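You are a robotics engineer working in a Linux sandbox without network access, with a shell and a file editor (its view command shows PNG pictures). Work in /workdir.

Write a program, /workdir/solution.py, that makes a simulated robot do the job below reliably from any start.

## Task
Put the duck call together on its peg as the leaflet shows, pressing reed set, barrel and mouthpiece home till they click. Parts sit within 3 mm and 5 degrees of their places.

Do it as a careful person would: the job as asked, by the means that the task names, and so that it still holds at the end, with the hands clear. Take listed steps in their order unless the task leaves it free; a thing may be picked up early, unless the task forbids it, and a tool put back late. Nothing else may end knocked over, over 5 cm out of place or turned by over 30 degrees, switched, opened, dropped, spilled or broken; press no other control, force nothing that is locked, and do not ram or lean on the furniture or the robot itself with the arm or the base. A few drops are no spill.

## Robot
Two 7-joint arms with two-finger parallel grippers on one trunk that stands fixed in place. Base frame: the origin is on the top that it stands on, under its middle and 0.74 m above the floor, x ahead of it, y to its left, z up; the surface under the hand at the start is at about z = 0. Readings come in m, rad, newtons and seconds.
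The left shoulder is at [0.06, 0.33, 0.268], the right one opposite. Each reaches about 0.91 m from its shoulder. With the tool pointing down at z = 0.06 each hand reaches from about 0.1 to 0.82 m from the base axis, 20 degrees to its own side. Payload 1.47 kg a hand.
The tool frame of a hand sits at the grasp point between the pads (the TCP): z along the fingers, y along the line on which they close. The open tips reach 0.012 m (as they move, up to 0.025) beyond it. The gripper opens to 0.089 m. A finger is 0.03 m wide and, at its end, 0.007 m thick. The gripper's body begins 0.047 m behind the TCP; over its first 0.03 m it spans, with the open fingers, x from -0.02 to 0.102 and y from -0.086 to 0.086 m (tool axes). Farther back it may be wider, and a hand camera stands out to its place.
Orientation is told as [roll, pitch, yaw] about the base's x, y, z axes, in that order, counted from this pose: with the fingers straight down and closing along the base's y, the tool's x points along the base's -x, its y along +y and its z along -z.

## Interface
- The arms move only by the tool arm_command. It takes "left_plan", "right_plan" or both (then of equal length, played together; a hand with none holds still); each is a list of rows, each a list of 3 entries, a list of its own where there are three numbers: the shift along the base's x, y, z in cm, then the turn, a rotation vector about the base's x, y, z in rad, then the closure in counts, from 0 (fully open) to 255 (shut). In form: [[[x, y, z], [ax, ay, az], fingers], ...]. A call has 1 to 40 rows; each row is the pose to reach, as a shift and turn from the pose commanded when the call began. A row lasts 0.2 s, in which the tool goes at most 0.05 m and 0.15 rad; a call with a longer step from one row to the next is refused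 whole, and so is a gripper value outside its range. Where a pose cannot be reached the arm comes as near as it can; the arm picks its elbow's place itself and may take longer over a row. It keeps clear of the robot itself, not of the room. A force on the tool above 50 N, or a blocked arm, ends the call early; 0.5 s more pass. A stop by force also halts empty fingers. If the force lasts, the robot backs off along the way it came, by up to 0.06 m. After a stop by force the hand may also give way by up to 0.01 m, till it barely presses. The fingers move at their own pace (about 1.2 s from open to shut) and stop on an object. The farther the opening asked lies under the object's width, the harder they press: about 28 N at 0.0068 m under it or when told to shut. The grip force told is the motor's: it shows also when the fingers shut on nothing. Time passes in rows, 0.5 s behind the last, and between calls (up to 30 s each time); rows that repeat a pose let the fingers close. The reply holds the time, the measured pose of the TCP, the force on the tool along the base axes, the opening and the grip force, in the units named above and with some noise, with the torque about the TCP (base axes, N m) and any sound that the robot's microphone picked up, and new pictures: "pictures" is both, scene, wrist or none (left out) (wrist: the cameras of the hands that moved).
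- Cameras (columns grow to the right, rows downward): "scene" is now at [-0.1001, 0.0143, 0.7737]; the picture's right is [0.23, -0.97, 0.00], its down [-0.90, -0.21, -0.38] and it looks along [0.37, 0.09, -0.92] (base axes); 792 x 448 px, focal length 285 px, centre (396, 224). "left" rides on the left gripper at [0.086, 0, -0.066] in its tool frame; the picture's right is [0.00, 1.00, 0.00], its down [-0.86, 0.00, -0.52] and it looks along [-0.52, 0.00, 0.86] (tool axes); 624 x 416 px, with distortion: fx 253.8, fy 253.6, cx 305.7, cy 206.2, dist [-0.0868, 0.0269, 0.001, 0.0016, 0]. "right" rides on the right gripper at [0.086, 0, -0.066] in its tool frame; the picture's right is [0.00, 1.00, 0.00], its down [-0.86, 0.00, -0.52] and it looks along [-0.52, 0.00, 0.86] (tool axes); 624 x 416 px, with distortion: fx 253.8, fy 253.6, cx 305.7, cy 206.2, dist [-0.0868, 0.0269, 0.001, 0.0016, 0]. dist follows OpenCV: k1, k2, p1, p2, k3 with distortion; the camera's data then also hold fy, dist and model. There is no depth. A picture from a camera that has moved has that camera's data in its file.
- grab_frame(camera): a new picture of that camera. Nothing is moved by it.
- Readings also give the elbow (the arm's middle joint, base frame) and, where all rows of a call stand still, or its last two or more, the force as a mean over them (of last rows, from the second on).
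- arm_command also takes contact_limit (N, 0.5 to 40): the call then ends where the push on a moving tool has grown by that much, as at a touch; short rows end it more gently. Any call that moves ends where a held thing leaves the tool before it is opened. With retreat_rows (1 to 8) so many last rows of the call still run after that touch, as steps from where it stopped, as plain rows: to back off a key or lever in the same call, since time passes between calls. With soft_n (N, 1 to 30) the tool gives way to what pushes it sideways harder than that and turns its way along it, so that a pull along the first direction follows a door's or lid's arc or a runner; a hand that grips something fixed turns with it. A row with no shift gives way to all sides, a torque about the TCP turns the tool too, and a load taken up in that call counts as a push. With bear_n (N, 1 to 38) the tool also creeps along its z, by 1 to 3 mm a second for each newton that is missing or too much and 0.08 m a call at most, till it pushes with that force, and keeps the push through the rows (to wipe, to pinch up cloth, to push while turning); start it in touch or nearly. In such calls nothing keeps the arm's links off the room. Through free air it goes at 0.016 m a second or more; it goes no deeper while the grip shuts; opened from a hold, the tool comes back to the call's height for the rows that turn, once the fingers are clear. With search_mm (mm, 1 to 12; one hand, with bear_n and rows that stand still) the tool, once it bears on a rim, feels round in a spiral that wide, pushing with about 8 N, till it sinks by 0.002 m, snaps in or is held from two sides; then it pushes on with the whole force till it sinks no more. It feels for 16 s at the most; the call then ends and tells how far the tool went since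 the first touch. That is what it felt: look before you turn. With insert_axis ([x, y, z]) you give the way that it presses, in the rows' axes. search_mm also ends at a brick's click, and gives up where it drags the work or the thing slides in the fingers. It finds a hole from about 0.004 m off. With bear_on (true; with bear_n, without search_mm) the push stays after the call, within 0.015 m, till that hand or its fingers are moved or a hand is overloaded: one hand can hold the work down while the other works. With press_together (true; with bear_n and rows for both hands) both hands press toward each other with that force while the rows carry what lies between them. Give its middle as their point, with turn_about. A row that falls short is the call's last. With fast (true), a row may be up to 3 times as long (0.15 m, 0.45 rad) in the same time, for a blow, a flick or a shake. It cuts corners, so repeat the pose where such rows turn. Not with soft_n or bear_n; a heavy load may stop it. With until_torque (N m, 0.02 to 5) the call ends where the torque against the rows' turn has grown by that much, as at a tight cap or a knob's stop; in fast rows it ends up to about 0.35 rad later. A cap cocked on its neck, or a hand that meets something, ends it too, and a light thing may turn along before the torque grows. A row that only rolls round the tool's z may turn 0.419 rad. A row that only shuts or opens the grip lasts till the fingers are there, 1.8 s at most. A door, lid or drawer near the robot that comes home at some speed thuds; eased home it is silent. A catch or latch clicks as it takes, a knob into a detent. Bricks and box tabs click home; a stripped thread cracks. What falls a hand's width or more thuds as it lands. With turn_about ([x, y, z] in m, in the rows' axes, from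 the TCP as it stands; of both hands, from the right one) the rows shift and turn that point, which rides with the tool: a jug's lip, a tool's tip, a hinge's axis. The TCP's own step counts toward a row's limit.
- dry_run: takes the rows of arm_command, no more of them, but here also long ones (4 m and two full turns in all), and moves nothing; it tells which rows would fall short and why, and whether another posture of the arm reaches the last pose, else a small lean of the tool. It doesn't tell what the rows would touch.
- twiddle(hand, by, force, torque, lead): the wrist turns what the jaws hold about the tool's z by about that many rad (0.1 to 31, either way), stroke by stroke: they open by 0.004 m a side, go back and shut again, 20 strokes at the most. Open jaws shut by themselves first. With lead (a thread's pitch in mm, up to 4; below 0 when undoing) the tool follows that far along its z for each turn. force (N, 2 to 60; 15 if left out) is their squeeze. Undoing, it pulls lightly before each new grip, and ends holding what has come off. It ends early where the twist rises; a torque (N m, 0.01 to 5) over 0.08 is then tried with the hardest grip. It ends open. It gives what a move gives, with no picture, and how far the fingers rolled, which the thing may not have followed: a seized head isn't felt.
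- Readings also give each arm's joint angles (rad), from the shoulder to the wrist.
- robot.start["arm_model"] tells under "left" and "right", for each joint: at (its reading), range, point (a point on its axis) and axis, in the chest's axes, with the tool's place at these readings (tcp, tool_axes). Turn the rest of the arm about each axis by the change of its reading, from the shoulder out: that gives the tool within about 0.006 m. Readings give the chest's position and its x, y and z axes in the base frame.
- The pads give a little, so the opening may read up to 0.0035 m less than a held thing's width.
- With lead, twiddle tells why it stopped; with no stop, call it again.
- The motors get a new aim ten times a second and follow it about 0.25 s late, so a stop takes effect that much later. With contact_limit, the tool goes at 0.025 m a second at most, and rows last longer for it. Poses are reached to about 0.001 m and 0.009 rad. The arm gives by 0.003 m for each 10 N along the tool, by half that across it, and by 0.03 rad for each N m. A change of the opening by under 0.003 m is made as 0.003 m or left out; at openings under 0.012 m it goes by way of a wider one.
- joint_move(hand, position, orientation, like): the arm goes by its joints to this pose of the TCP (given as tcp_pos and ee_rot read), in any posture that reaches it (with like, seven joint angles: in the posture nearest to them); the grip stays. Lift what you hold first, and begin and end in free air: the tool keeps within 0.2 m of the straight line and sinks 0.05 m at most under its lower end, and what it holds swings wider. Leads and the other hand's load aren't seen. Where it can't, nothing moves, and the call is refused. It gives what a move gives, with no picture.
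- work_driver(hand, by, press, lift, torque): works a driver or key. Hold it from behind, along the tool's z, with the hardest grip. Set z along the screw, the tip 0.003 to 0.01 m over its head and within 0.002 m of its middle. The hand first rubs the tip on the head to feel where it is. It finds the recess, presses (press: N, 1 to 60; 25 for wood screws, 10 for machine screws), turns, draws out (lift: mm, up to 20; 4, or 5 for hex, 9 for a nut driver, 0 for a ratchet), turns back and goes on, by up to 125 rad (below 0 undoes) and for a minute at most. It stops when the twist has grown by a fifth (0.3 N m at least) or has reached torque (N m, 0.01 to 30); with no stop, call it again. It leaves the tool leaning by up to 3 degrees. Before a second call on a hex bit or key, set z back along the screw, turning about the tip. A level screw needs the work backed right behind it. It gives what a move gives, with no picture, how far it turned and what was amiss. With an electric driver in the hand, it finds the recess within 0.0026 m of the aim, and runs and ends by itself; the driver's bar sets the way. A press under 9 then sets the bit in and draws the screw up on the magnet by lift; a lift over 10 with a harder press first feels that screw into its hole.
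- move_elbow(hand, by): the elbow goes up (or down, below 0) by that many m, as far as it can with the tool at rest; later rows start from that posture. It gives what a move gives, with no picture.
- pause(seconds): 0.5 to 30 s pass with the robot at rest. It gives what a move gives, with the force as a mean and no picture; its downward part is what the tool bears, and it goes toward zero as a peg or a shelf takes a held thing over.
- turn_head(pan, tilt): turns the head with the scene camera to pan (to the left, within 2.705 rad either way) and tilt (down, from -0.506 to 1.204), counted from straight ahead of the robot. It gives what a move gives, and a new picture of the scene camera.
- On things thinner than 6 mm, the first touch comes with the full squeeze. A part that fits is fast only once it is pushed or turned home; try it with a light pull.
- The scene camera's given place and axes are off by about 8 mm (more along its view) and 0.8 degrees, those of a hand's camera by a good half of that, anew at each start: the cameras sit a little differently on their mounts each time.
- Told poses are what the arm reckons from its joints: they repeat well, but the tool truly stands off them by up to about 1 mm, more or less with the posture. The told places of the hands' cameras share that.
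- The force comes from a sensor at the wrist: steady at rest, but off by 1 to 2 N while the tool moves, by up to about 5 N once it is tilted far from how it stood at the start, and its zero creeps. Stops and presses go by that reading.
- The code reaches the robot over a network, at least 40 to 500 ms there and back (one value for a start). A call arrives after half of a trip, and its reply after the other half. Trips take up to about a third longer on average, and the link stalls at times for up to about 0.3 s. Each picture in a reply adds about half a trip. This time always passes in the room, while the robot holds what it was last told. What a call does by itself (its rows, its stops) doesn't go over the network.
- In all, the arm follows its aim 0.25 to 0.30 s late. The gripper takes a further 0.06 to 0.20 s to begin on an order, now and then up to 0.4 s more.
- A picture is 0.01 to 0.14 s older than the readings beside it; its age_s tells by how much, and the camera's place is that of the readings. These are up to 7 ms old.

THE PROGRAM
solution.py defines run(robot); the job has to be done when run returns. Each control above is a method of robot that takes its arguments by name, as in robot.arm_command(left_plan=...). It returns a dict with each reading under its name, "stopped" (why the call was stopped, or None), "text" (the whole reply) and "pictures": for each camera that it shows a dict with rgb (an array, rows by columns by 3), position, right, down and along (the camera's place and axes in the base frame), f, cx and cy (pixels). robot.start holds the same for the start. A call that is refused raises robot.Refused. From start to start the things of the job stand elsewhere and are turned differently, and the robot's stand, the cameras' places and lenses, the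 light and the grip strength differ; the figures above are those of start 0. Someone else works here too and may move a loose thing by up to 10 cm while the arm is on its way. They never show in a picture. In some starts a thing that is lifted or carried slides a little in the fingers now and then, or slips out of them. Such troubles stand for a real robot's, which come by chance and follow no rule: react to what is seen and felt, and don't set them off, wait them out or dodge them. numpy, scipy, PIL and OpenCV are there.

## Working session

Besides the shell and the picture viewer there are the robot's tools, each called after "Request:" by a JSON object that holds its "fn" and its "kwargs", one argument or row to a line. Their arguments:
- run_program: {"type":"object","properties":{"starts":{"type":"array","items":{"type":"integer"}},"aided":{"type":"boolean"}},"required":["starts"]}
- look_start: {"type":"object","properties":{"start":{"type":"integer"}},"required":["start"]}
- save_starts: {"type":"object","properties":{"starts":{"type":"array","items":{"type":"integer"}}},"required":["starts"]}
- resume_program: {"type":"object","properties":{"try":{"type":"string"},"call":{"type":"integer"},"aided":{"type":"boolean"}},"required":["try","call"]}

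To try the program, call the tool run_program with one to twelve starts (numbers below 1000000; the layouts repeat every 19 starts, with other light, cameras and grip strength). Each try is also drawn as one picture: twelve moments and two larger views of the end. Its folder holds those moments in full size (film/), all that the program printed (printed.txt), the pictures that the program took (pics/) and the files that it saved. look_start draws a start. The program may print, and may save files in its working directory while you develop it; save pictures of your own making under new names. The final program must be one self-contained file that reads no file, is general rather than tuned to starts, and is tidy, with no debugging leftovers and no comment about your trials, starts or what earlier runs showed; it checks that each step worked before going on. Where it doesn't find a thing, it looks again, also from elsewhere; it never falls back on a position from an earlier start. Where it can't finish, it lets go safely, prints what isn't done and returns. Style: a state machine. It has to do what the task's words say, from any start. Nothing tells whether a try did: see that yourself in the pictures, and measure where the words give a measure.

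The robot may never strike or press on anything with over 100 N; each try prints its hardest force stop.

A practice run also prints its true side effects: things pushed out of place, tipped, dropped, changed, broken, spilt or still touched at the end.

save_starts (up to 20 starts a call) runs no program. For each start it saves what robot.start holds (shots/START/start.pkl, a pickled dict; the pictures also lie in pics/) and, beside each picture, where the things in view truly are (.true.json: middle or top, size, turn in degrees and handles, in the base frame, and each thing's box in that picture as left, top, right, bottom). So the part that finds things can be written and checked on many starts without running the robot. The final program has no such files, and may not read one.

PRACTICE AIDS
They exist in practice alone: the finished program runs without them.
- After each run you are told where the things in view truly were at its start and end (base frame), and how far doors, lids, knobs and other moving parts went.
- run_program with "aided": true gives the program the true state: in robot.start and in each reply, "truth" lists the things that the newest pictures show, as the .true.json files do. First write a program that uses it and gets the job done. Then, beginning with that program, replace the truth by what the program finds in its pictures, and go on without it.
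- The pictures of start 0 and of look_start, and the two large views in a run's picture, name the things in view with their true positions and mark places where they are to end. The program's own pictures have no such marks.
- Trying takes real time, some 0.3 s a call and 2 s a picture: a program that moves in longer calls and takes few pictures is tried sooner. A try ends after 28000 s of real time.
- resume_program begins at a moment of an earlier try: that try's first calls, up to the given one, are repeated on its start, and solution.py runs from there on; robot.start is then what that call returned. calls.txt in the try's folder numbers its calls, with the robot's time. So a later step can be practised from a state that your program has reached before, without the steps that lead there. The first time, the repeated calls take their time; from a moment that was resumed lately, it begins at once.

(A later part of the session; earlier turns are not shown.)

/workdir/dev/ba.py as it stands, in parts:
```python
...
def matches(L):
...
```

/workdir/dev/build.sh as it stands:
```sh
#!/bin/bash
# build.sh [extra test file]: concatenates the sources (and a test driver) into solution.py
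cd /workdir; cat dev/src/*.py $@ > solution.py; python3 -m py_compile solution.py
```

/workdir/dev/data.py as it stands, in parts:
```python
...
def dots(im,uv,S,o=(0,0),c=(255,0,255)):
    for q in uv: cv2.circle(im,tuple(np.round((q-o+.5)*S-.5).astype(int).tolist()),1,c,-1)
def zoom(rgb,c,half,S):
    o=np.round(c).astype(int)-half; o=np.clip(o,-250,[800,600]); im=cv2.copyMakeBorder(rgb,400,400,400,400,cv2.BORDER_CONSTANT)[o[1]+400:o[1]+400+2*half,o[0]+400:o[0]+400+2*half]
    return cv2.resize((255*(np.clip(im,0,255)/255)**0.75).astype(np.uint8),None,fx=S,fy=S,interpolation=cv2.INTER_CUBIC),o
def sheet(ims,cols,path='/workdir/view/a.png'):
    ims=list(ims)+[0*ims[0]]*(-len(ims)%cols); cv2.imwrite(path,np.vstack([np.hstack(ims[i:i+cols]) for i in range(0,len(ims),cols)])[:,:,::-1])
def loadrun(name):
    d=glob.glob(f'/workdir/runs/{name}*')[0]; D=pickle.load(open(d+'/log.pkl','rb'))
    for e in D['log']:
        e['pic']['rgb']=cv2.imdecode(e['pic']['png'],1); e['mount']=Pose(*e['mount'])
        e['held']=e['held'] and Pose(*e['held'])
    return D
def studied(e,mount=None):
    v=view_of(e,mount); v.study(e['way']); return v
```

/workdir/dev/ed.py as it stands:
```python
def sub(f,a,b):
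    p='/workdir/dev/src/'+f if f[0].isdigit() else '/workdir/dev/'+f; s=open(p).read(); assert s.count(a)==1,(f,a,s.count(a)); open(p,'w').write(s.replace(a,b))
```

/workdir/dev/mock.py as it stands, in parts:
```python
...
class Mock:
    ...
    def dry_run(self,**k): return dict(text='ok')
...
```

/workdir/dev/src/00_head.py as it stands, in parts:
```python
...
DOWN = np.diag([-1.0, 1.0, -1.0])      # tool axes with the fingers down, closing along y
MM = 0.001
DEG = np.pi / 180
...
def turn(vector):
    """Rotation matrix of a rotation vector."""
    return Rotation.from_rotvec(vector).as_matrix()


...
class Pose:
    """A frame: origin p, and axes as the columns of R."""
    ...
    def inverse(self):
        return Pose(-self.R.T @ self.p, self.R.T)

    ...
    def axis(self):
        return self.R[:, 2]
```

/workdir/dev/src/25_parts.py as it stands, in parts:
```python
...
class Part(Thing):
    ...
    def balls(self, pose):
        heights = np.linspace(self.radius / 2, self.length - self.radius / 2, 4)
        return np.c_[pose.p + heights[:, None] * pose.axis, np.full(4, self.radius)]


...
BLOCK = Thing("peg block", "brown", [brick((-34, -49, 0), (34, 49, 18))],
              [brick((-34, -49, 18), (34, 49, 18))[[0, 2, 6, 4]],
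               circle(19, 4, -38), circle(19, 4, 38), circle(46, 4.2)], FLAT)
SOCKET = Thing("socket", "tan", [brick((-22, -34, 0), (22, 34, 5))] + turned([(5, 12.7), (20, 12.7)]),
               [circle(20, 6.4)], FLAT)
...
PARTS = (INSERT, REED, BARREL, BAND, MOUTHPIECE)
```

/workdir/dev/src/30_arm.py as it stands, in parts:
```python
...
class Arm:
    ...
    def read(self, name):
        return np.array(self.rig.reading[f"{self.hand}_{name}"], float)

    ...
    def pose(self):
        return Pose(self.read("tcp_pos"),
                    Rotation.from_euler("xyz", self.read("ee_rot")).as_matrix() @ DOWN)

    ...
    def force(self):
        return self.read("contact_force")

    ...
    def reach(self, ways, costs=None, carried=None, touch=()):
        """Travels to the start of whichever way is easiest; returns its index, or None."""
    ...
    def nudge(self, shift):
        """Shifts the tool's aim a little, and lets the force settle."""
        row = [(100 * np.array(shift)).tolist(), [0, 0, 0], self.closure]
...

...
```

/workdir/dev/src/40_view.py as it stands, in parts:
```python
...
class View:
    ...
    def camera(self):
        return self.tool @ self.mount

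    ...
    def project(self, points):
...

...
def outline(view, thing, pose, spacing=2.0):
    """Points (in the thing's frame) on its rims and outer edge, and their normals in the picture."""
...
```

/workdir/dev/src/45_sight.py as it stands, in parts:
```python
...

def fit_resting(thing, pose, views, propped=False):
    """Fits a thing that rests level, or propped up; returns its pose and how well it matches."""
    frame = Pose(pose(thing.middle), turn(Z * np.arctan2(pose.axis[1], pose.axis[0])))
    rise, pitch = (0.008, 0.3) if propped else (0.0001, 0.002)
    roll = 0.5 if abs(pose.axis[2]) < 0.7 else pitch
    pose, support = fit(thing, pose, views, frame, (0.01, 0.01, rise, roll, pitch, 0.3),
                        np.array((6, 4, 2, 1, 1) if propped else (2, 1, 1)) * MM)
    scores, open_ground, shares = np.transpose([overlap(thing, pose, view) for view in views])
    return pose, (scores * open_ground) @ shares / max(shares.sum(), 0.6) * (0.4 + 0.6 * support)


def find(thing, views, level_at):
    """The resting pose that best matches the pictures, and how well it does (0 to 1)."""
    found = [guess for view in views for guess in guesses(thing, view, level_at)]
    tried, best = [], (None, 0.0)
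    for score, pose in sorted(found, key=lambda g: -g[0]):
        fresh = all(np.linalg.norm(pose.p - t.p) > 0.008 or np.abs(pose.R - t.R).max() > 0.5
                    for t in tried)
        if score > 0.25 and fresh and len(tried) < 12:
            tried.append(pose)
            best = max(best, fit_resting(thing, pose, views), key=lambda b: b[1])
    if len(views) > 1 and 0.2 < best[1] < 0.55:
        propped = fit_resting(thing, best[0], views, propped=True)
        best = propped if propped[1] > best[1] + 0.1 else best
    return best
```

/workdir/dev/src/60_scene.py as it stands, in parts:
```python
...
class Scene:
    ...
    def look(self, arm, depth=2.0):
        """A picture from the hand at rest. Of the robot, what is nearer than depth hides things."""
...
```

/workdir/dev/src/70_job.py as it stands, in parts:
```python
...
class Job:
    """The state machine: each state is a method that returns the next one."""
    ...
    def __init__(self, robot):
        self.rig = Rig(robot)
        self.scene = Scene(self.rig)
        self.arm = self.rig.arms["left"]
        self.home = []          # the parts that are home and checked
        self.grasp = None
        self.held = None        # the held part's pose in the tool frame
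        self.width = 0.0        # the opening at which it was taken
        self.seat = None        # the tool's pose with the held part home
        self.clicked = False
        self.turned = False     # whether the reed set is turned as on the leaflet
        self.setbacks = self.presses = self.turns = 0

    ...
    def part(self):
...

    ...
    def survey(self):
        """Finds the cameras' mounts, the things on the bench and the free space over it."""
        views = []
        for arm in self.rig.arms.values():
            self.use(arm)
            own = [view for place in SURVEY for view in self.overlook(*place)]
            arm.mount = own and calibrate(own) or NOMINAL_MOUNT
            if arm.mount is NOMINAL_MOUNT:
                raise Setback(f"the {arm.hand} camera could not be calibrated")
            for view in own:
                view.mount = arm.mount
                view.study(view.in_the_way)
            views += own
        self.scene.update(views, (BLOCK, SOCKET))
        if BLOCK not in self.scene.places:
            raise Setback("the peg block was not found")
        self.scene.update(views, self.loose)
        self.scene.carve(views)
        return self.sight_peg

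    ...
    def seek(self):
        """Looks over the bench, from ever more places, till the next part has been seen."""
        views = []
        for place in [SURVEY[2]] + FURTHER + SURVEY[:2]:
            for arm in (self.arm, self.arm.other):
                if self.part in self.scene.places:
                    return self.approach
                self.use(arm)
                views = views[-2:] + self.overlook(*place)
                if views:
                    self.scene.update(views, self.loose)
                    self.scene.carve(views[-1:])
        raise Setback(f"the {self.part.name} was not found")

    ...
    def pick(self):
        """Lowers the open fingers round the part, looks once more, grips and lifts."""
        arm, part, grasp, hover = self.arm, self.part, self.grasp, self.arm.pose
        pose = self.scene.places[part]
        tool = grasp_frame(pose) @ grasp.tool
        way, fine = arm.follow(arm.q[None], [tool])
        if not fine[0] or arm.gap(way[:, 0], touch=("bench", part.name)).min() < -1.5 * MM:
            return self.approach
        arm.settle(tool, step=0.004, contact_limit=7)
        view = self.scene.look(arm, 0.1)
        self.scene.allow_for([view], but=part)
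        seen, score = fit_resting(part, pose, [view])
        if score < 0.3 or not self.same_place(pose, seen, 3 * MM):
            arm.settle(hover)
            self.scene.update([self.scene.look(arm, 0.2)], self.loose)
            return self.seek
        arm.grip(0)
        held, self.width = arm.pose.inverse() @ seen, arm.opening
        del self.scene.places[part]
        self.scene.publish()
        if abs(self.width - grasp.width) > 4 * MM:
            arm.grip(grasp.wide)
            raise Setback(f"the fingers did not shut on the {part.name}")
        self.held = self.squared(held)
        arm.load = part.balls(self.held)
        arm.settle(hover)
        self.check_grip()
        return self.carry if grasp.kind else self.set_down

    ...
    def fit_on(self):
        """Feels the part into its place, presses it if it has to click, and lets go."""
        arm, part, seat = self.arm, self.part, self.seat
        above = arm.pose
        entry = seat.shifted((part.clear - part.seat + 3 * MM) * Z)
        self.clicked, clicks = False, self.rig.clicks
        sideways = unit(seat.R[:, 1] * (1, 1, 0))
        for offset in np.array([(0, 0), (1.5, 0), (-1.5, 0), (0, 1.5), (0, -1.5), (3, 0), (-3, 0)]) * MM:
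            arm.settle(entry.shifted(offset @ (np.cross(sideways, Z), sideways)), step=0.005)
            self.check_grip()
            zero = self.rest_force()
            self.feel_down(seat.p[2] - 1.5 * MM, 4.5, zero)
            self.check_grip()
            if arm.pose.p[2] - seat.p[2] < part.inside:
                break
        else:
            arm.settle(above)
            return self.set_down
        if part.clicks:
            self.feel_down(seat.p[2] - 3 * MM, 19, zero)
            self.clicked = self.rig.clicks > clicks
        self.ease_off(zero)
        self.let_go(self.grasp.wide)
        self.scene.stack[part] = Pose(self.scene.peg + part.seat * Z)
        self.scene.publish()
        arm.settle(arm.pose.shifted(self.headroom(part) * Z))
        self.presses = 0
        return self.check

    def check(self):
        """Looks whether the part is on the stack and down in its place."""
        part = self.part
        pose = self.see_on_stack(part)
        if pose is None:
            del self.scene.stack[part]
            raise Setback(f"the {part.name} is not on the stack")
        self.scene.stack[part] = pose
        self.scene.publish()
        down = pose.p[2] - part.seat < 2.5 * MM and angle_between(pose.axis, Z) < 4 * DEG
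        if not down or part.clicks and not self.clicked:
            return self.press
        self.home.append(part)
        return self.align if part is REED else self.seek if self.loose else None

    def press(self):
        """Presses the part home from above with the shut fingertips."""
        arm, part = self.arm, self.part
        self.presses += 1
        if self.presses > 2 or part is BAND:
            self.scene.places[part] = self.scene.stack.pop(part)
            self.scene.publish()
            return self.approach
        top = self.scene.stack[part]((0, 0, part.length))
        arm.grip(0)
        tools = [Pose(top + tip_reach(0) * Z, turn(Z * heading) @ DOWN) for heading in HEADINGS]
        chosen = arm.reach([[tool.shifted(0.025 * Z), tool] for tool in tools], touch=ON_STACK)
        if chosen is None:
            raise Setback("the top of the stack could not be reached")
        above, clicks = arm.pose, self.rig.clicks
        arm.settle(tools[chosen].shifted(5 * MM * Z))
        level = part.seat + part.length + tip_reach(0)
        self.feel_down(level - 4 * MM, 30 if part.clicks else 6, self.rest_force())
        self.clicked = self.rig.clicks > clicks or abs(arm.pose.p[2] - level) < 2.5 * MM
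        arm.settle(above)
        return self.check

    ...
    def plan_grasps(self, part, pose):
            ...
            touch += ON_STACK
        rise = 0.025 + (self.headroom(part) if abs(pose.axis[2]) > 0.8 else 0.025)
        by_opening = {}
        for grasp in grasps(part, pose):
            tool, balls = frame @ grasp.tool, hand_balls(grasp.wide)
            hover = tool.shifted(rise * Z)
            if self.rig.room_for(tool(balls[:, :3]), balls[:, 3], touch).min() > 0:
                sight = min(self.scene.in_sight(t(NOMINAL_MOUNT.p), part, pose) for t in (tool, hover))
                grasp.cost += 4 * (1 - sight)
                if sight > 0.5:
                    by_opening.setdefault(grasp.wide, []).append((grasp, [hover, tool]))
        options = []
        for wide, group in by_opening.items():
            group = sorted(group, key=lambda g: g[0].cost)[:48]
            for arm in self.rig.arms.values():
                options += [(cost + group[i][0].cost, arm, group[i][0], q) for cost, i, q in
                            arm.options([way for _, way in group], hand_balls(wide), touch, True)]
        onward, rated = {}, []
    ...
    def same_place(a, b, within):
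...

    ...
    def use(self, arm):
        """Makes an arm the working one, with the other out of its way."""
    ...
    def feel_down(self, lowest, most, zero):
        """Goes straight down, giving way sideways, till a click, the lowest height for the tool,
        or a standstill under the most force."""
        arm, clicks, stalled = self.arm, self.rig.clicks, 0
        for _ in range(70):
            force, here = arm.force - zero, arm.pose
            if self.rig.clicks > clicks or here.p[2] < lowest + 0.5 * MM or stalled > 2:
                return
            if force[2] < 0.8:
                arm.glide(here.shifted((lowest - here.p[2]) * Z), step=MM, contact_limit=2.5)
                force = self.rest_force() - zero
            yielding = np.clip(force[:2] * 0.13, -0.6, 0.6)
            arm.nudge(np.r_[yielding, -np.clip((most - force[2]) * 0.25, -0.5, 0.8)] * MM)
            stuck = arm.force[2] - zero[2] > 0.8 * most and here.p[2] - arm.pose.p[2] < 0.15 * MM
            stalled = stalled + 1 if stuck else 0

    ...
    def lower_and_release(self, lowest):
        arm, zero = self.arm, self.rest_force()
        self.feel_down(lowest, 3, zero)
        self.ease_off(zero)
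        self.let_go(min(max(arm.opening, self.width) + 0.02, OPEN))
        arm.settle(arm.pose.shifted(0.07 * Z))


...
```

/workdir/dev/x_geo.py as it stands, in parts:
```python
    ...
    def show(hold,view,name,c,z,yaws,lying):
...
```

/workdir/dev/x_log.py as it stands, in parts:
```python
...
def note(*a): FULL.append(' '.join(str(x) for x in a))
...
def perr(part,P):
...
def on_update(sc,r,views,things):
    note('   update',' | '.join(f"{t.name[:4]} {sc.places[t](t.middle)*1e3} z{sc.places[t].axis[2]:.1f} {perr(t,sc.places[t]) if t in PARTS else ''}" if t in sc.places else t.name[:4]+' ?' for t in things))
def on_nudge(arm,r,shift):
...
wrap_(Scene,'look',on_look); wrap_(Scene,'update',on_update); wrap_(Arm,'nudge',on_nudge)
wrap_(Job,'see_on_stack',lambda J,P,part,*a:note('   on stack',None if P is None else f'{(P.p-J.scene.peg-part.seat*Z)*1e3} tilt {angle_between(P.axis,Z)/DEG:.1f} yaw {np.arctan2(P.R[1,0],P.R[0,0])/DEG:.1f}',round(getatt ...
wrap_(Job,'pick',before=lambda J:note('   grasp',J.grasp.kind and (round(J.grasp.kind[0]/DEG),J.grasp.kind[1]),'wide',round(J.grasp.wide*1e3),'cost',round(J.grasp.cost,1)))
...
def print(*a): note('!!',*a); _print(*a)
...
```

```bash
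cd /workdir/dev && python3 - <<'EOF'
from ed import sub
sub('45_sight.py','''def fit_resting(thing, pose, views, propped=False):
    """Fits a thing that rests level, or propped up; returns its pose and how well it matches."""
    frame = Pose(pose(thing.middle), turn(Z * np.arctan2(pose.axis[1], pose.axis[0])))
    rise, pitch = (0.008, 0.3) if propped else (0.0001, 0.002)
''','''def fit_resting(thing, pose, views, propped=False, doubtful=False):
    """Fits a thing that rests level, or propped up; returns its pose and how well it matches.

    A doubtful match counts only as far as it lies on open ground.
    """
    frame = Pose(pose(thing.middle), turn(Z * np.arctan2(pose.axis[1], pose.axis[0])))
    rise, pitch = (0.008, 0.3) if propped else (1e-6, 1e-5)
''')
sub('45_sight.py','''    return pose, (scores * open_ground) @ shares / max(shares.sum(), 0.6) * (0.4 + 0.6 * support)''',
'''    scores *= open_ground if doubtful else 1
    return pose, scores @ shares / max(shares.sum(), 0.6) * (0.4 + 0.6 * support)''')
sub('45_sight.py','fit_resting(thing, pose, views), key','fit_resting(thing, pose, views, doubtful=True), key')
sub('45_sight.py','views, propped=True)','views, propped=True, doubtful=True)')
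sub('70_job.py','''            if self.rig.clicks > clicks or here.p[2] < lowest + 0.5 * MM or stalled > 2:''','''            if self.rig.clicks > clicks or here.p[2] < lowest + 0.5 * MM or stalled > 1:''')
sub('70_job.py','''            arm.nudge(np.r_[yielding, -np.clip((most - force[2]) * 0.25, -0.5, 0.8)] * MM)
            stuck = arm.force[2] - zero[2] > 0.8 * most and here.p[2] - arm.pose.p[2] < 0.15 * MM
''','''            arm.nudge(np.r_[yielding, -0.8 * (force[2] < most)] * MM)
            stuck = arm.force[2] - zero[2] > most and here.p[2] - arm.pose.p[2] < 0.2 * MM
''')
sub('70_job.py','seat.p[2] - 1.5 * MM, 4.5, zero','seat.p[2] - 1.5 * MM, 3.5, zero')
sub('70_job.py','seat.p[2] - 3 * MM, 19, zero','seat.p[2] - 3 * MM, 17, zero')
sub('70_job.py','30 if part.clicks else 6','28 if part.clicks else 5')
sub('70_job.py','self.feel_down(lowest, 3, zero)','self.feel_down(lowest, 2, zero)')
sub('70_job.py','''        arm.load = part.balls(self.held)
''','''        arm.load = part.balls(self.held)
        self.scene.look(arm, 0.0)
''')
sub('70_job.py','''        if score < 0.3 or not self.same_place(pose, seen, 3 * MM):
''','''        if score < 0.3 or not self.same_place(pose, seen, 3 * MM):
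            self.misses += 1
''')
sub('70_job.py','self.setbacks = self.presses = self.turns = 0','self.setbacks = self.misses = self.presses = self.turns = 0')
sub('70_job.py','''        self.home.append(part)
''','''        self.home.append(part)
        self.misses = 0
''')
sub('70_job.py','''                grasp.cost += 4 * (1 - sight)
''','''                grasp.cost += 4 * (1 - sight) + min(self.misses, 4) * self.arm.random.random()
''')
sub('x_log.py','''    note('   update',' | '.join(f"{t.name[:4]} {sc.places[t](t.middle)*1e3} z{sc.places[t].axis[2]:.1f} {perr(t,sc.places[t]) if t in PARTS else ''}" if t in sc.places else t.name[:4]+' ?' for t in things))''',
'''    out=[]
    for t in things:
        P=sc.places.get(t)
        if t in CTX and CTX[t] is P: continue
        CTX[t]=P; out.append(f"{t.name[:4]} {(P(t.middle)*1e3).round(0 if t in PARTS else 1)} z{P.axis[2]:.1f} {perr(t,P) if t in PARTS else ''}" if P else t.name[:4]+' ?')
    note('   update',' | '.join(out))''')
EOF
cat > brief.py <<'EOF'
# brief.py runprefix : one compact line per part and run
import sys,glob,re
for d in sorted(glob.glob(f'/workdir/runs/{sys.argv[1]}*'),key=lambda d:(d.split('_')[0],int(d.split('start')[-1]))):
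    try: T=open(d+'/full.txt').read().split('\n')
    except OSError: print(d,'no log'); continue
    out=d.split('/')[-1]; part=None; pic=''
    for l in T:
        l=re.sub(r' +',' ',l).replace('[ ','[').replace(' ]',']').strip()
        m=re.match(r'\[(\d+)s cpu\d+\] (\w+) (.*) ?(left|right)',l)
        if m:
            st=m[2]
            if m[3]!=part and st!='align': part=m[3]; out+='\n  '+part[:4]+':'
            if st not in('seek','approach','carry','check','sight_peg','survey'): out+=' '+st+(m[4][0].upper() if st=='pick' else '')
        elif l.startswith('pic'):
            pic=l.split()[1]
            if 'held' in l and st!='pick': out+=' #'+pic+' '+l.split('err')[1].strip()
        elif l.startswith('grasp'): out+=' g'+l[6:].split(' cost')[0].replace(' wide ','/')
        elif l.startswith('heard'): out+=' *'+l[6:]
        elif l.startswith('on stack'): out+=' #'+pic+' on'+(re.sub(r'on stack (\[.*?\]) tilt (\S+) yaw (\S+) (\S+) d(\[.*?\]).*',r'\1t\2 s\4 e\5',l) if 'None' not in l else ' None')
        elif l.startswith(('!!','STOP','REF','DRY','slid')): out+=' <'+l[:70]+'>'
        elif l.startswith('update') and part and (part[:4]+' ?') in l: out+=' lost#'+pic
    print(out)
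EOF
cd .. && sh dev/build.sh dev/x_log.py
```

```text
(no output)
```

Request:
{"fn": "run_program", "kwargs": {
  "starts": [0,2,3,4],
  "aided": true
}}

```text
start 0: the program ran to its end; ended at 735 s after 719 calls; force stops 0; side effects: none; picture: runs/022_start0/film.png
truly, at the start (base frame, m): call insert middle [0.212, -0.217, 0.032], turned -142.0 degrees; brass band middle [0.068, 0.06, 0.006], turned 17.0 degrees; reed set middle [0.191, 0.151, 0.008], turned 43.0 degrees; call barrel middle [0.224, 0.238, 0.016], turned -121.0 degrees; mouthpiece middle [0.313, 0.252, 0.014], turned 105.0 degrees; leaflet middle [0.506, 0.007, 0.133], turned -107.0 degrees; pump cover middle [0.22, 0.61, 0.139], turned -90.0 degrees; new impeller middle [0.18, 0.44, 0.012], turned -90.0 degrees; leaflet middle [0.489, 0.61, 0.133], turned -90.0 degrees
truly, at the end (base frame, m): call insert middle [0.2, 0.011, 0.051], turned -130.0 degrees; brass band middle [0.068, 0.06, 0.006], turned 17.0 degrees; reed set middle [0.154, 0.204, 0.008], turned 44.0 degrees; call barrel middle [0.224, 0.238, 0.016], turned -121.0 degrees; mouthpiece middle [0.313, 0.252, 0.014], turned 105.0 degrees; pump cover middle [0.22, 0.61, 0.139], turned -90.0 degrees; leaflet middle [0.489, 0.61, 0.133], turned -90.0 degrees; leaflet middle [0.14, -0.761, 0.133], turned 0.0 degrees; scrap tray middle [0.27, 0.81, 0.011], turned -90.0 degrees
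Not done: the reed set is not home; the barrel is not home; the band is not home; the mouthpiece is not home; the reed set is not turned as on the leaflet

start 2: the program ran to its end; ended at 308 s after 154 calls; force stops 0; side effects: none; picture: runs/022_start2/film.png
truly, at the start (base frame, m): call insert middle [0.289, -0.114, 0.032], turned -78.0 degrees; brass band middle [0.186, 0.124, 0.006], turned 25.0 degrees; reed set middle [0.259, 0.109, 0.008], turned 175.0 degrees; call barrel middle [0.367, -0.171, 0.016], turned 53.0 degrees; mouthpiece middle [0.382, 0.243, 0.014], turned 164.0 degrees; leaflet middle [0.539, -0.079, 0.133], turned -86.0 degrees; new impeller middle [0.23, 0.39, 0.012], turned -90.0 degrees; pump cover middle [0.27, 0.56, 0.139], turned -90.0 degrees; leaflet middle [0.539, 0.56, 0.133], turned -90.0 degrees
truly, at the end (base frame, m): call insert middle [0.25, -0.04, 0.051], turned -100.0 degrees; brass band middle [0.186, 0.124, 0.006], turned 25.0 degrees; reed set middle [0.25, -0.04, 0.096], turned -155.0 degrees; call barrel middle [0.367, -0.171, 0.016], turned 53.0 degrees; mouthpiece middle [0.382, 0.243, 0.014], turned 164.0 degrees; pump cover middle [0.27, 0.56, 0.139], turned -90.0 degrees; leaflet middle [0.19, -0.811, 0.133], turned 0.0 degrees; scrap tray middle [0.32, 0.76, 0.011], turned -90.0 degrees; leaflet middle [0.539, 0.56, 0.133], turned -90.0 degrees
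check: the reed set is not on the stack
approach: no way to take the reed set was found
approach: no way to take the reed set was found
approach: no way to take the reed set was found
approach: no way to take the reed set was found
approach: no way to take the reed set was found
Not done: the reed set is not home; the barrel is not home; the band is not home; the mouthpiece is not home; the reed set is not turned as on the leaflet

start 3: the program ran to its end; ended at 697 s after 487 calls; force stops 0; side effects: none; picture: runs/022_start3/film.png
truly, at the start (base frame, m): call insert middle [0.106, -0.091, 0.032], turned 5.0 degrees; brass band middle [0.306, 0.079, 0.006], turned -165.0 degrees; reed set middle [0.258, -0.023, 0.008], turned -163.0 degrees; call barrel middle [0.105, 0.129, 0.016], turned -63.0 degrees; mouthpiece middle [0.204, 0.174, 0.014], turned 22.0 degrees; leaflet middle [0.479, 0.136, 0.133], turned -101.0 degrees
truly, at the end (base frame, m): call insert middle [0.2, 0.06, 0.05], turned -33.0 degrees; brass band middle [0.2, 0.059, 0.12], turned -126.0 degrees; reed set middle [0.2, 0.06, 0.096], turned -89.0 degrees; call barrel middle [0.2, 0.06, 0.1], turned -126.0 degrees; mouthpiece middle [0.2, 0.06, 0.14], turned 31.0 degrees; pump cover middle [0.22, 0.66, 0.139], turned -90.0 degrees; leaflet middle [0.489, 0.66, 0.133], turned -90.0 degrees; leaflet middle [0.14, -0.711, 0.133], turned 0.0 degrees; scrap tray middle [0.27, 0.86, 0.011], turned -90.0 degrees
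approach: no way to take the barrel was found
approach: no way to take the barrel was found
The duck call is together.

start 4: the program ran to its end; ended at 445 s after 293 calls; force stops 0; side effects: none; picture: runs/022_start4/film.png
truly, at the start (base frame, m): call insert middle [0.081, -0.106, 0.032], turned -109.0 degrees; brass band middle [0.249, -0.319, 0.006], turned 155.0 degrees; reed set middle [0.164, 0.038, 0.008], turned -165.0 degrees; call barrel middle [0.295, -0.063, 0.016], turned 105.0 degrees; mouthpiece middle [0.205, 0.125, 0.014], turned 8.0 degrees; leaflet middle [0.505, -0.022, 0.133], turned -86.0 degrees
truly, at the end (base frame, m): call insert middle [0.2, -0.09, 0.051], turned -51.0 degrees; brass band middle [0.249, -0.319, 0.006], turned 155.0 degrees; reed set middle [0.2, -0.09, 0.096], turned -101.0 degrees; call barrel middle [0.08, -0.016, 0.016], turned 30.0 degrees; mouthpiece middle [0.205, 0.125, 0.014], turned 8.0 degrees; pump cover middle [0.22, 0.51, 0.139], turned -90.0 degrees; scrap tray middle [0.27, 0.71, 0.011], turned -90.0 degrees; leaflet middle [0.489, 0.51, 0.133], turned -90.0 degrees; leaflet middle [0.14, -0.861, 0.133], turned 0.0 degrees
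pick: a move was stopped: stopped in row 5 (left hand): the held thing left the tool; the commanded pose is now the measured one
carry: a move was stopped: stopped (left hand): the held thing left the tool; the commanded pose is now the measured one
carry: a move was stopped: stopped (left hand): the held thing left the tool; the commanded pose is now the measured one
approach: no way to take the barrel was found
approach: no way to take the barrel was found
approach: no way to take the barrel was found
Not done: the barrel is not home; the band is not home; the mouthpiece is not home
```

```bash
cd /workdir && python3 dev/brief.py 022
```

```text
022_start0
  inse: g(0, 1)/51 pickL #13 d[0.2 -1.6 -0.1] 0deg w 29.5 fit_on #14 on[0.7 0.8 -0.9]t1.1 s0.68 e[-0.1 -1.7 -1.4]
  reed: g(80, -1)/38 pickR g(80, -1)/38 pickR g(80, -1)/38 pickR g(80, -1)/38 pickR g(80, -1)/38 pickR g(80, -1)/38 pickR g(80, -1)/38 pickR g(80, -1)/38 pickR g(80, -1)/38 pickR g(80, -1)/38 pickR g(80, -1)/38 pickR g(80, -1)/38 pickR g(80, -1)/38 pickR g(80, -1)/38 pickR g(80, -1)/38 pickR g(80, -1)/38 pickR g(80, -1)/38 pickR g(80, -1)/38 pickR g(80, -1)/38 pickR g(80, -1)/38 pickR g(80, -1)/38 pickR g(80, -1)/38 pickR g(80, -1)/38 pickR g(80, -1)/38 pickR g(80, -1)/38 pickR g(80, -1)/38 pickR g(80, -1)/38 pickR g(80, -1)/38 pickR g(80, -1)/38 pickR g(80, -1)/38 pickR g(80, -1)/38 pickR g(80, -1)/38 pickR g(80, -1)/38 pickR g(80, -1)/38 pickR g(80, -1)/38 pickR g(80, -1)/38 pickR g(80, -1)/38 pickR g(80, -1)/38 pickR g(80, -1)/38 pickR g(80, -1)/38 pickR g(80, -1)/38 pickR g(80, -1)/38 pickR g(80, -1)/38 pickR g(80, -1)/38 pickR g(80, -1)/38 pickR g(80, -1)/38 pickR g(80, -1)/38 pickR g(80, -1)/38 pickR g(80, -1)/38 pickR g(80, -1)/38 pickR g(80, -1)/38 pickR g(80, -1)/38 pickR g(80, -1)/38 pickR g(80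, -1)/38 pickR g(80, -1)/38 pickR g(80, -1)/38 pickR g(80, -1)/38 pickR g(80, -1)/38 pickR g(80, -1)/38 pickR g(80, -1)/38 pickR g(80, -1)/38 pickR g(80, -1)/38 pickR g(80, -1)/38 pickR g(80, -1)/38 pickR g(80, -1)/38 pickR g(80, -1)/38 pickR g(80, -1)/38 pickR g(80, -1)/38 pickR g(80, -1)/38 pickR g(80, -1)/38 pickR g(80, -1)/38 pickR g(80, -1)/38 pickR g(80, -1)/38 pickR g(80, -1)/38 pickR g(80, -1)/38 pickR g(80, -1)/38 pickR g(80, -1)/38 pickR g(80, -1)/38 pickR g(80, -1)/38 pickR g(80, -1)/38 pickR g(80, -1)/38 pickR g(80, -1)/38 pickR g(80, -1)/38 pickR g(80, -1)/38 pickR g(80, -1)/38 pickR g(80, -1)/38 pickR g(80, -1)/38 pickR g(80, -1)/38 pickR g(80, -1)/38 pickR g(80, -1)/38 pickR g(80, -1)/38 pickR g(80, -1)/38 pickR g(80, -1)/38 pickR g(80, -1)/38 pickR g(80, -1)/38 pickR g(80, -1)/38 pickR g(80, -1)/38 pickR g(80, -1)/38 pickR g(80, -1)/38 pickR g(80, -1)/38 pickR g(80, -1)/38 pickR g(80, -1)/38 pickR g(80, -1)/38 pickR g(80, -1)/38 pickR g(80, -1)/38 pickR g(80, -1)/38 pickR g(80, -1)/38 pickR g(80, -1)/38 pickR g(80, -1)/38 pickR g(80, -1)/38 pickR g(80, -1)/38 pickR g(80, -1)/38 pickR g(80, -1)/38 pickR g(80, -1)/38 pickR g(80, -1)/38 pickR g(80, -1)/38 pickR g(80, -1)/38 pickR g(80, -1)/38 pickR g(80, -1)/38 pickR g(80, -1)/38 pickR g(80, -1)/38 pickR g(80, -1)/38 pickR g(80, -1)/38 pickR g(80, -1)/38 pickR g(80, -1)/38 pickR leave <!! Not done: the reed set is not home; the barrel is not home; the ban>
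022_start2
  inse: g(0, 1)/51 pickL #13 d[0. 0.2 -0.4] 0deg w 30.0 fit_on #14 on[-0.6 0.8 -0.1]t0.4 s0.69 e[-1. 0.8 -0.6]
  reed: g(80, 1)/38 pickL #18 d[0.2 0.5 -0.4] 1deg w 15.7 fit_on *snap #19 on None <!! check: the reed set is not on the stack> recover <!! approach: no way to take the reed set was found> recover <!! approach: no way to take the reed set was found> recover <!! approach: no way to take the reed set was found> recover <!! approach: no way to take the reed set was found> recover <!! approach: no way to take the reed set was found> leave <!! Not done: the reed set is not home; the barrel is not home; the ban>
022_start3
  inse: g(0, 1)/51 pickL #13 d[-0.4 -0.8 -0.5] 0deg w 28.8 fit_on #14 on[0.7 0.7 -1.3]t2.3 s0.75 e[-1. -1.2 -1.8]
  reed: g(80, 1)/38 pickL #18 d[0.6 0.2 -1.3] 0deg w 15.5 fit_on *snap #19 on[0.7 0.2 -0.2]t1.0 s0.49 e[0.2 -0.6 0.1] align #20 on[0.6 0.6 -1.5]t0.4 s0.76 e[0. -0.8 -1.2] align #21 on[1.1 0.1 -1.8]t0.6 s0.66 e[0.2 -1.1 -1.5]
  barr: <DRY right hand would fall short: row 3 (row 3: the arm would meet the > <DRY right hand would fall short: row 3 (row 3: the arm would meet the > <REFUSED joint_move it found no way there; nothing moved> <DRY right hand would fall short: row 3 (row 3: the arm would meet the > <REFUSED joint_move it found no way there; nothing moved> <DRY right hand would fall short: row 3 (row 3: the arm would meet the > <REFUSED joint_move it found no way there; nothing moved> <!! approach: no way to take the barrel was found> recover <DRY right hand would fall short: row 3 (row 3: the arm would meet the > <DRY right hand would fall short: row 3 (row 3: the arm would meet the > <DRY right hand would fall short: row 3 (row 3: the arm would meet the > <REFUSED joint_move it found no way there; nothing moved> <DRY right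 hand would fall short: row 3 (row 3: the arm would meet the > <DRY right hand would fall short: row 3 (row 3: the arm would meet the > <REFUSED joint_move it found no way there; nothing moved> <!! approach: no way to take the barrel was found> recover <DRY right hand would fall short: row 3 (row 3: the arm would meet the > <DRY right hand would fall short: row 3 (row 3: the arm would meet the > <DRY right hand would fall short: row 3 (row 3: the arm would meet the > <DRY right hand would fall short: row 3 (row 3: the arm would meet the > <DRY right hand would fall short: row 3 (row 3: the arm would meet the > g(55, 1)/54 pickR #28 d[-0.2 -0.7 1.] 1deg w 34.0 fit_on *snap #29 on[-0.4 -0.5 2.7]t1.0 s0.78 e[-1.5 -1. 1.7] press #30 on[-0.5 0.1 2.3]t0.6 s0.78 e[-1.4 -1.2 2.3]
  band: g(0, 1)/57 pickR #35 d[0.4 -0.4 0.2] 0deg w 34.0 fit_on #36 on[0.1 0.4 -0.4]t1.6 s0.41 e[-0.2 0.1 -0.4]
  mout: g(0, 1)/54 pickR #40 d[-0.5 -0.4 0.1] 1deg w 32.8 fit_on *snap #41 on[-0.4 0.1 1.3]t0.5 s0.88 e[-0.9 -1.1 1.3]
  : leave <!! The duck call is together.>
022_start4
  inse: g(0, 1)/51 pickL <STOP arm_command stopped in row 5 (left hand): the held thing left the> <!! pick: a move was stopped: stopped in row 5 (left hand): the held th> recover g(0, 1)/51 pickL #17 d[0.6 -0.5 -0.5] 0deg w 28.3 fit_on #18 on[-0.7 0.9 0.1]t0.6 s0.71 e[0. 0.3 -0.4]
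  reed: g(80, -1)/38 pickR #22 d[0.6 0.1 0.5] 0deg w 15.6 fit_on *snap #23 on[0.5 0.2 -1.2]t1.0 s0.37 e[0.9 -1. -0.9] align #24 on[-0.5 0.1 -0.4]t0.9 s0.44 e[0.4 -0.6 -0.1] align #25 on[-0.9 0. 1.]t1.1 s0.41 e[-0. -0.7 1.3] align #26 on[-0.1 0. 0.8]t0.4 s0.43 e[0.5 -0.6 1.1] align #27 on[-0. 0.4 0.6]t0.5 s0.41 e[-0.5 -0.3 0.9]
  barr: g(65, -1)/54 pickL <STOP joint_move stopped (left hand): the held thing left the tool; the> <!! carry: a move was stopped: stopped (left hand): the held thing left> recover g(45, -1)/40 pickL *thud <STOP joint_move stopped (left hand): the held thing left the tool; the> <!! carry: a move was stopped: stopped (left hand): the held thing left> recover <!! approach: no way to take the barrel was found> recover <!! approach: no way to take the barrel was found> recover <!! approach: no way to take the barrel was found> leave <!! Not done: the barrel is not home; the band is not home; the mouthpi>
```

```bash
cd /workdir && grep -m2 DRY runs/022_start3/full.txt; grep -A8 -m1 "approach reed" runs/022_start0/full.txt | cut -c1-200; grep "on stack" runs/022_start4/full.txt | cut -c1-150; cd dev; cat > show.py <<'EOF'
# show.py [z<half>] run idx... [run idx...] : pictures with believed outlines
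from data import *
P={p.name:p for p in PARTS+(BLOCK,SOCKET)}; ims=[]; half=None; draw=True
for a in sys.argv[1:]:
    if a[0]=='z': half=int(a[1:]); continue
    if a=='plain': draw=False; continue
    if '_' in a: L=loadrun(a)['log']; run=a; continue
    i=int(a); e=L[i]; v=studied(e); im=(255*(e['pic']['rgb']/255)**0.7).astype(np.uint8); S,o=1,np.zeros(2)
    B={**{k:Pose(*p) for k,p in {**e['places'],**e['stack']}.items()}}
    if e['held']: B[e['part']]=v.tool@e['held']
    if half:
        k='reed set' if e['tag']=='align' else e['part']; S=200/half
        im,o=zoom(e['pic']['rgb'],v.project(B[k](P[k].middle)),half,S)
    for k,p in B.items():
        if draw and v.camera.inverse()(p.p)[2]>0.02:
            try: dots(im,v.project(p(outline(v,P[k],p,6)[0])),S,o)
            except Exception as x: pass
    cv2.putText(im,f"{run} {i} {e['tag']} {e['part']} {e['hand'][0]}",(5,15),0,0.5,(255,255,0)); ims.append(im)
sheet(ims,3 if half else 2)
EOF
python3 show.py plain z80 022_start2 19 022_start4 23 24 25 27 022_start3 19 20 21 021_start1 19
```

```text
   DRY right hand would fall short: row 3 (row 3: the arm would meet the robot's body; short by 0.016 m and 0.0 rad; no clear posture reaches the last pose from here; it does with the tool turned by [0.227, 
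   DRY right hand would fall short: row 3 (row 3: the arm would meet the robot's body; short by 0.015 m and 0.0 rad; no clear posture reaches the last pose from here; it does with the tool turned by [0.227, 
[157s cpu18] approach reed set left
   pic 15
   update reed [154. 204.   8.] z0.0 d[-0.1 -0.4 -0.2] 0deg | barr [224. 239.  16.] z-0.0 d[-0.1  0.6  0.2] 0deg | band [67. 59.  6.] z1.0 d[-1.1 -0.8 -0. ] 0deg | mout [313. 252.  14.] z1.0 d[-0.5 -0
[174s cpu20] approach reed set right
   pic 16
   update reed [154. 204.   8.] z0.0 d[-0.  -0.2 -0.2] 0deg | barr [223. 238.  16.] z0.0 d[-0.6  0.1  0.2] 1deg | band [67. 60.  6.] z1.0 d[-0.7 -0.5 -0. ] 0deg | mout [312. 251.  14.] z1.0 d[-0.7 -1.
   grasp (80, -1) wide 38 cost 0.0
[184s cpu21] pick reed set right
[184s cpu21] approach reed set right
   on stack [-0.7  0.9  0.1] tilt 0.6 yaw -3.9 0.71 d[ 0.   0.3 -0.4] 1deg [([0.199, -0.09, 0.051], -98.0, 0)]
   on stack [ 0.5  0.2 -1.2] tilt 1.0 yaw 135.5 0.37 d[ 0.9 -1.  -0.9] 1deg [([0.199, -0.09, 0.096], -155.0, 0)]
   on stack [-0.5  0.1 -0.4] tilt 0.9 yaw 120.4 0.44 d[ 0.4 -0.6 -0.1] 1deg [([0.199, -0.09, 0.096], -155.0, 0)]
   on stack [-0.9  0.   1. ] tilt 1.1 yaw 174.3 0.41 d[-0.  -0.7  1.3] 1deg [([0.199, -0.09, 0.096], -95.0, 0)]
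   on stack [-0.1  0.   0.8] tilt 0.4 yaw -168.5 0.43 d[ 0.5 -0.6  1.1] 0deg [([0.199, -0.09, 0.096], -90.0, 0)]
   on stack [-0.   0.4  0.6] tilt 0.5 yaw -179.6 0.41 d[-0.5 -0.3  0.9] 0deg [([0.2, -0.09, 0.096], -101.0, 0)]
```

View /workdir/view/a.png

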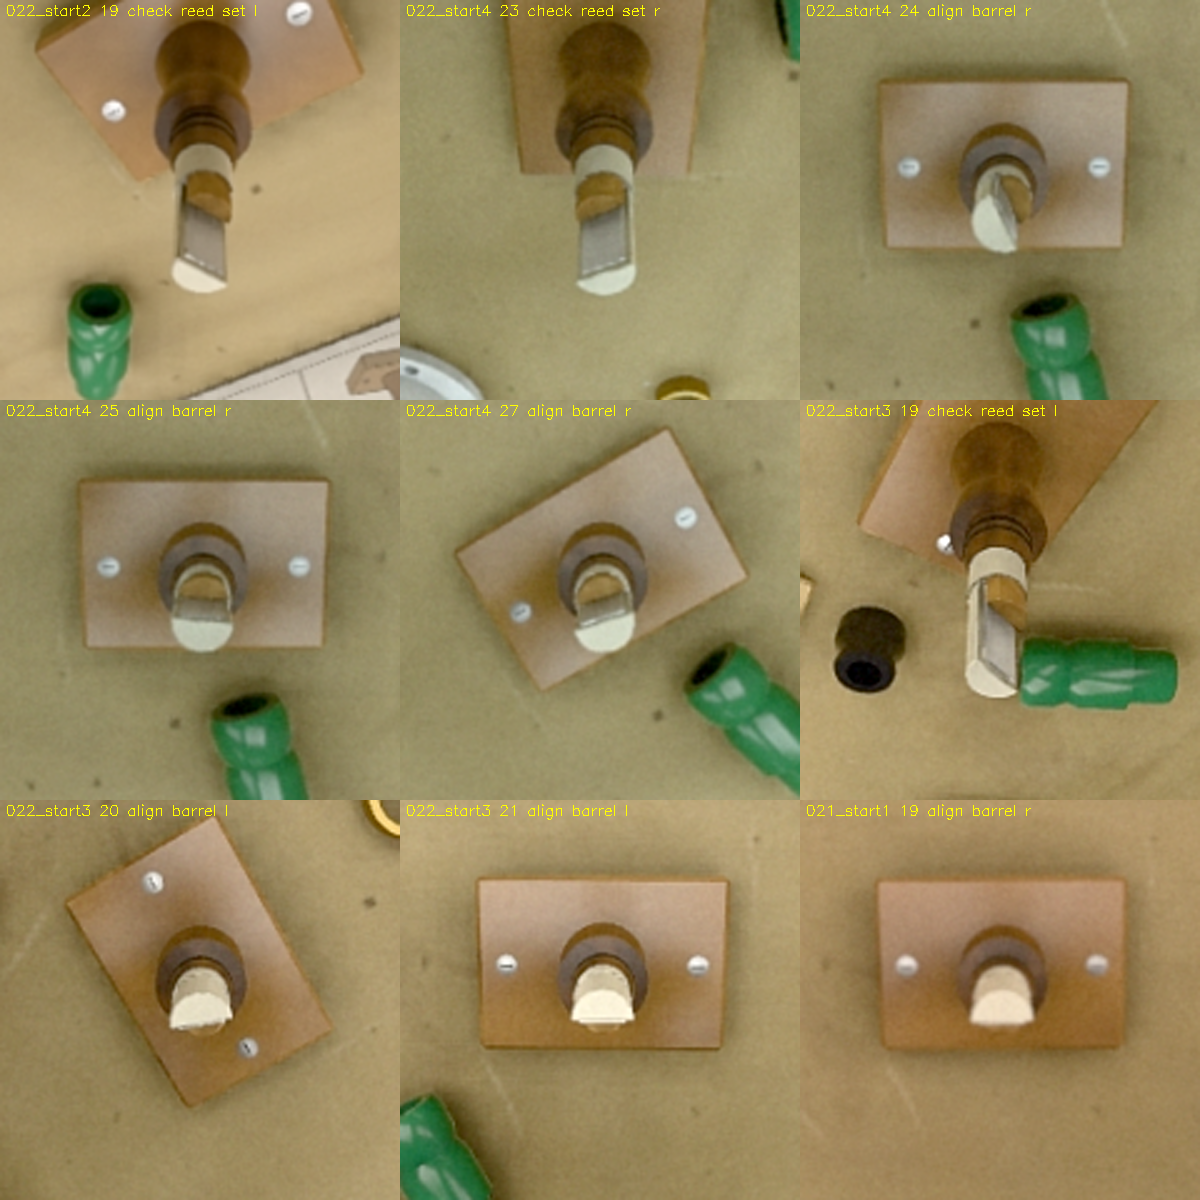

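```bash
cd /workdir && cat > dev/x_probe.py <<'EOF'


import pickle,re
def run(robot):
    J=Job(robot); out=[]; arm=J.rig.arms['right']; J.use(arm)
    for phi in (0,-45,-90,45):
      for lean,yaw in ((0,0),(0,90),(0,180),(45,0),(45,180),(80,0)):
        d=turn(Z*phi*DEG)@X
        R=turn(Z*phi*DEG)@turn(Y*lean*DEG)@turn(Z*yaw*DEG)@DOWN
        r0=0.24 if phi>=-45 else 0.2
        J.rig.obstacles={}
        if arm.reach([[Pose(r0*d+(0.08,0,0.0)*np.array(phi!=0)+0.2*Z,R)]]) is None: out.append((phi,lean,yaw,None)); continue
        for z in (0.03,0.08,0.14,0.22):
            here=arm.pose; pts=[d*r+z*Z for r in np.linspace(r0,0.01,39)]
            rows=[[(100*(p-here.p)).tolist(),[0,0,0],0] for p in pts]
            t=robot.dry_run(right_plan=rows)['text']; out.append((phi,lean,yaw,z,arm.q,pts,R,t))
    pickle.dump(out,open('probe.pkl','wb'))
EOF
sh dev/build.sh dev/x_probe.py
```

```text
(no output)
```

Request:
{"fn": "run_program", "kwargs": {
  "starts": [3],
  "aided": true
}}

```text
start 3: the program ran to its end; ended at 85 s after 95 calls; force stops 0; side effects: none; picture: runs/023_start3/film.png
truly, at the start (base frame, m): call insert middle [0.106, -0.091, 0.032], turned 5.0 degrees; brass band middle [0.306, 0.079, 0.006], turned -165.0 degrees; reed set middle [0.258, -0.023, 0.008], turned -163.0 degrees; call barrel middle [0.105, 0.129, 0.016], turned -63.0 degrees; mouthpiece middle [0.204, 0.174, 0.014], turned 22.0 degrees; leaflet middle [0.479, 0.136, 0.133], turned -101.0 degrees
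truly, at the end (base frame, m): call insert middle [0.106, -0.091, 0.032], turned 5.0 degrees; brass band middle [0.306, 0.079, 0.006], turned -165.0 degrees; reed set middle [0.258, -0.023, 0.008], turned -163.0 degrees; call barrel middle [0.105, 0.129, 0.016], turned -63.0 degrees; mouthpiece middle [0.204, 0.174, 0.014], turned 22.0 degrees; pump cover middle [0.22, 0.66, 0.139], turned -90.0 degrees; leaflet middle [0.506, 0.126, 0.133], turned -96.0 degrees; leaflet middle [0.489, 0.66, 0.133], turned -90.0 degrees; scrap tray middle [0.27, 0.86, 0.011], turned -90.0 degrees
```

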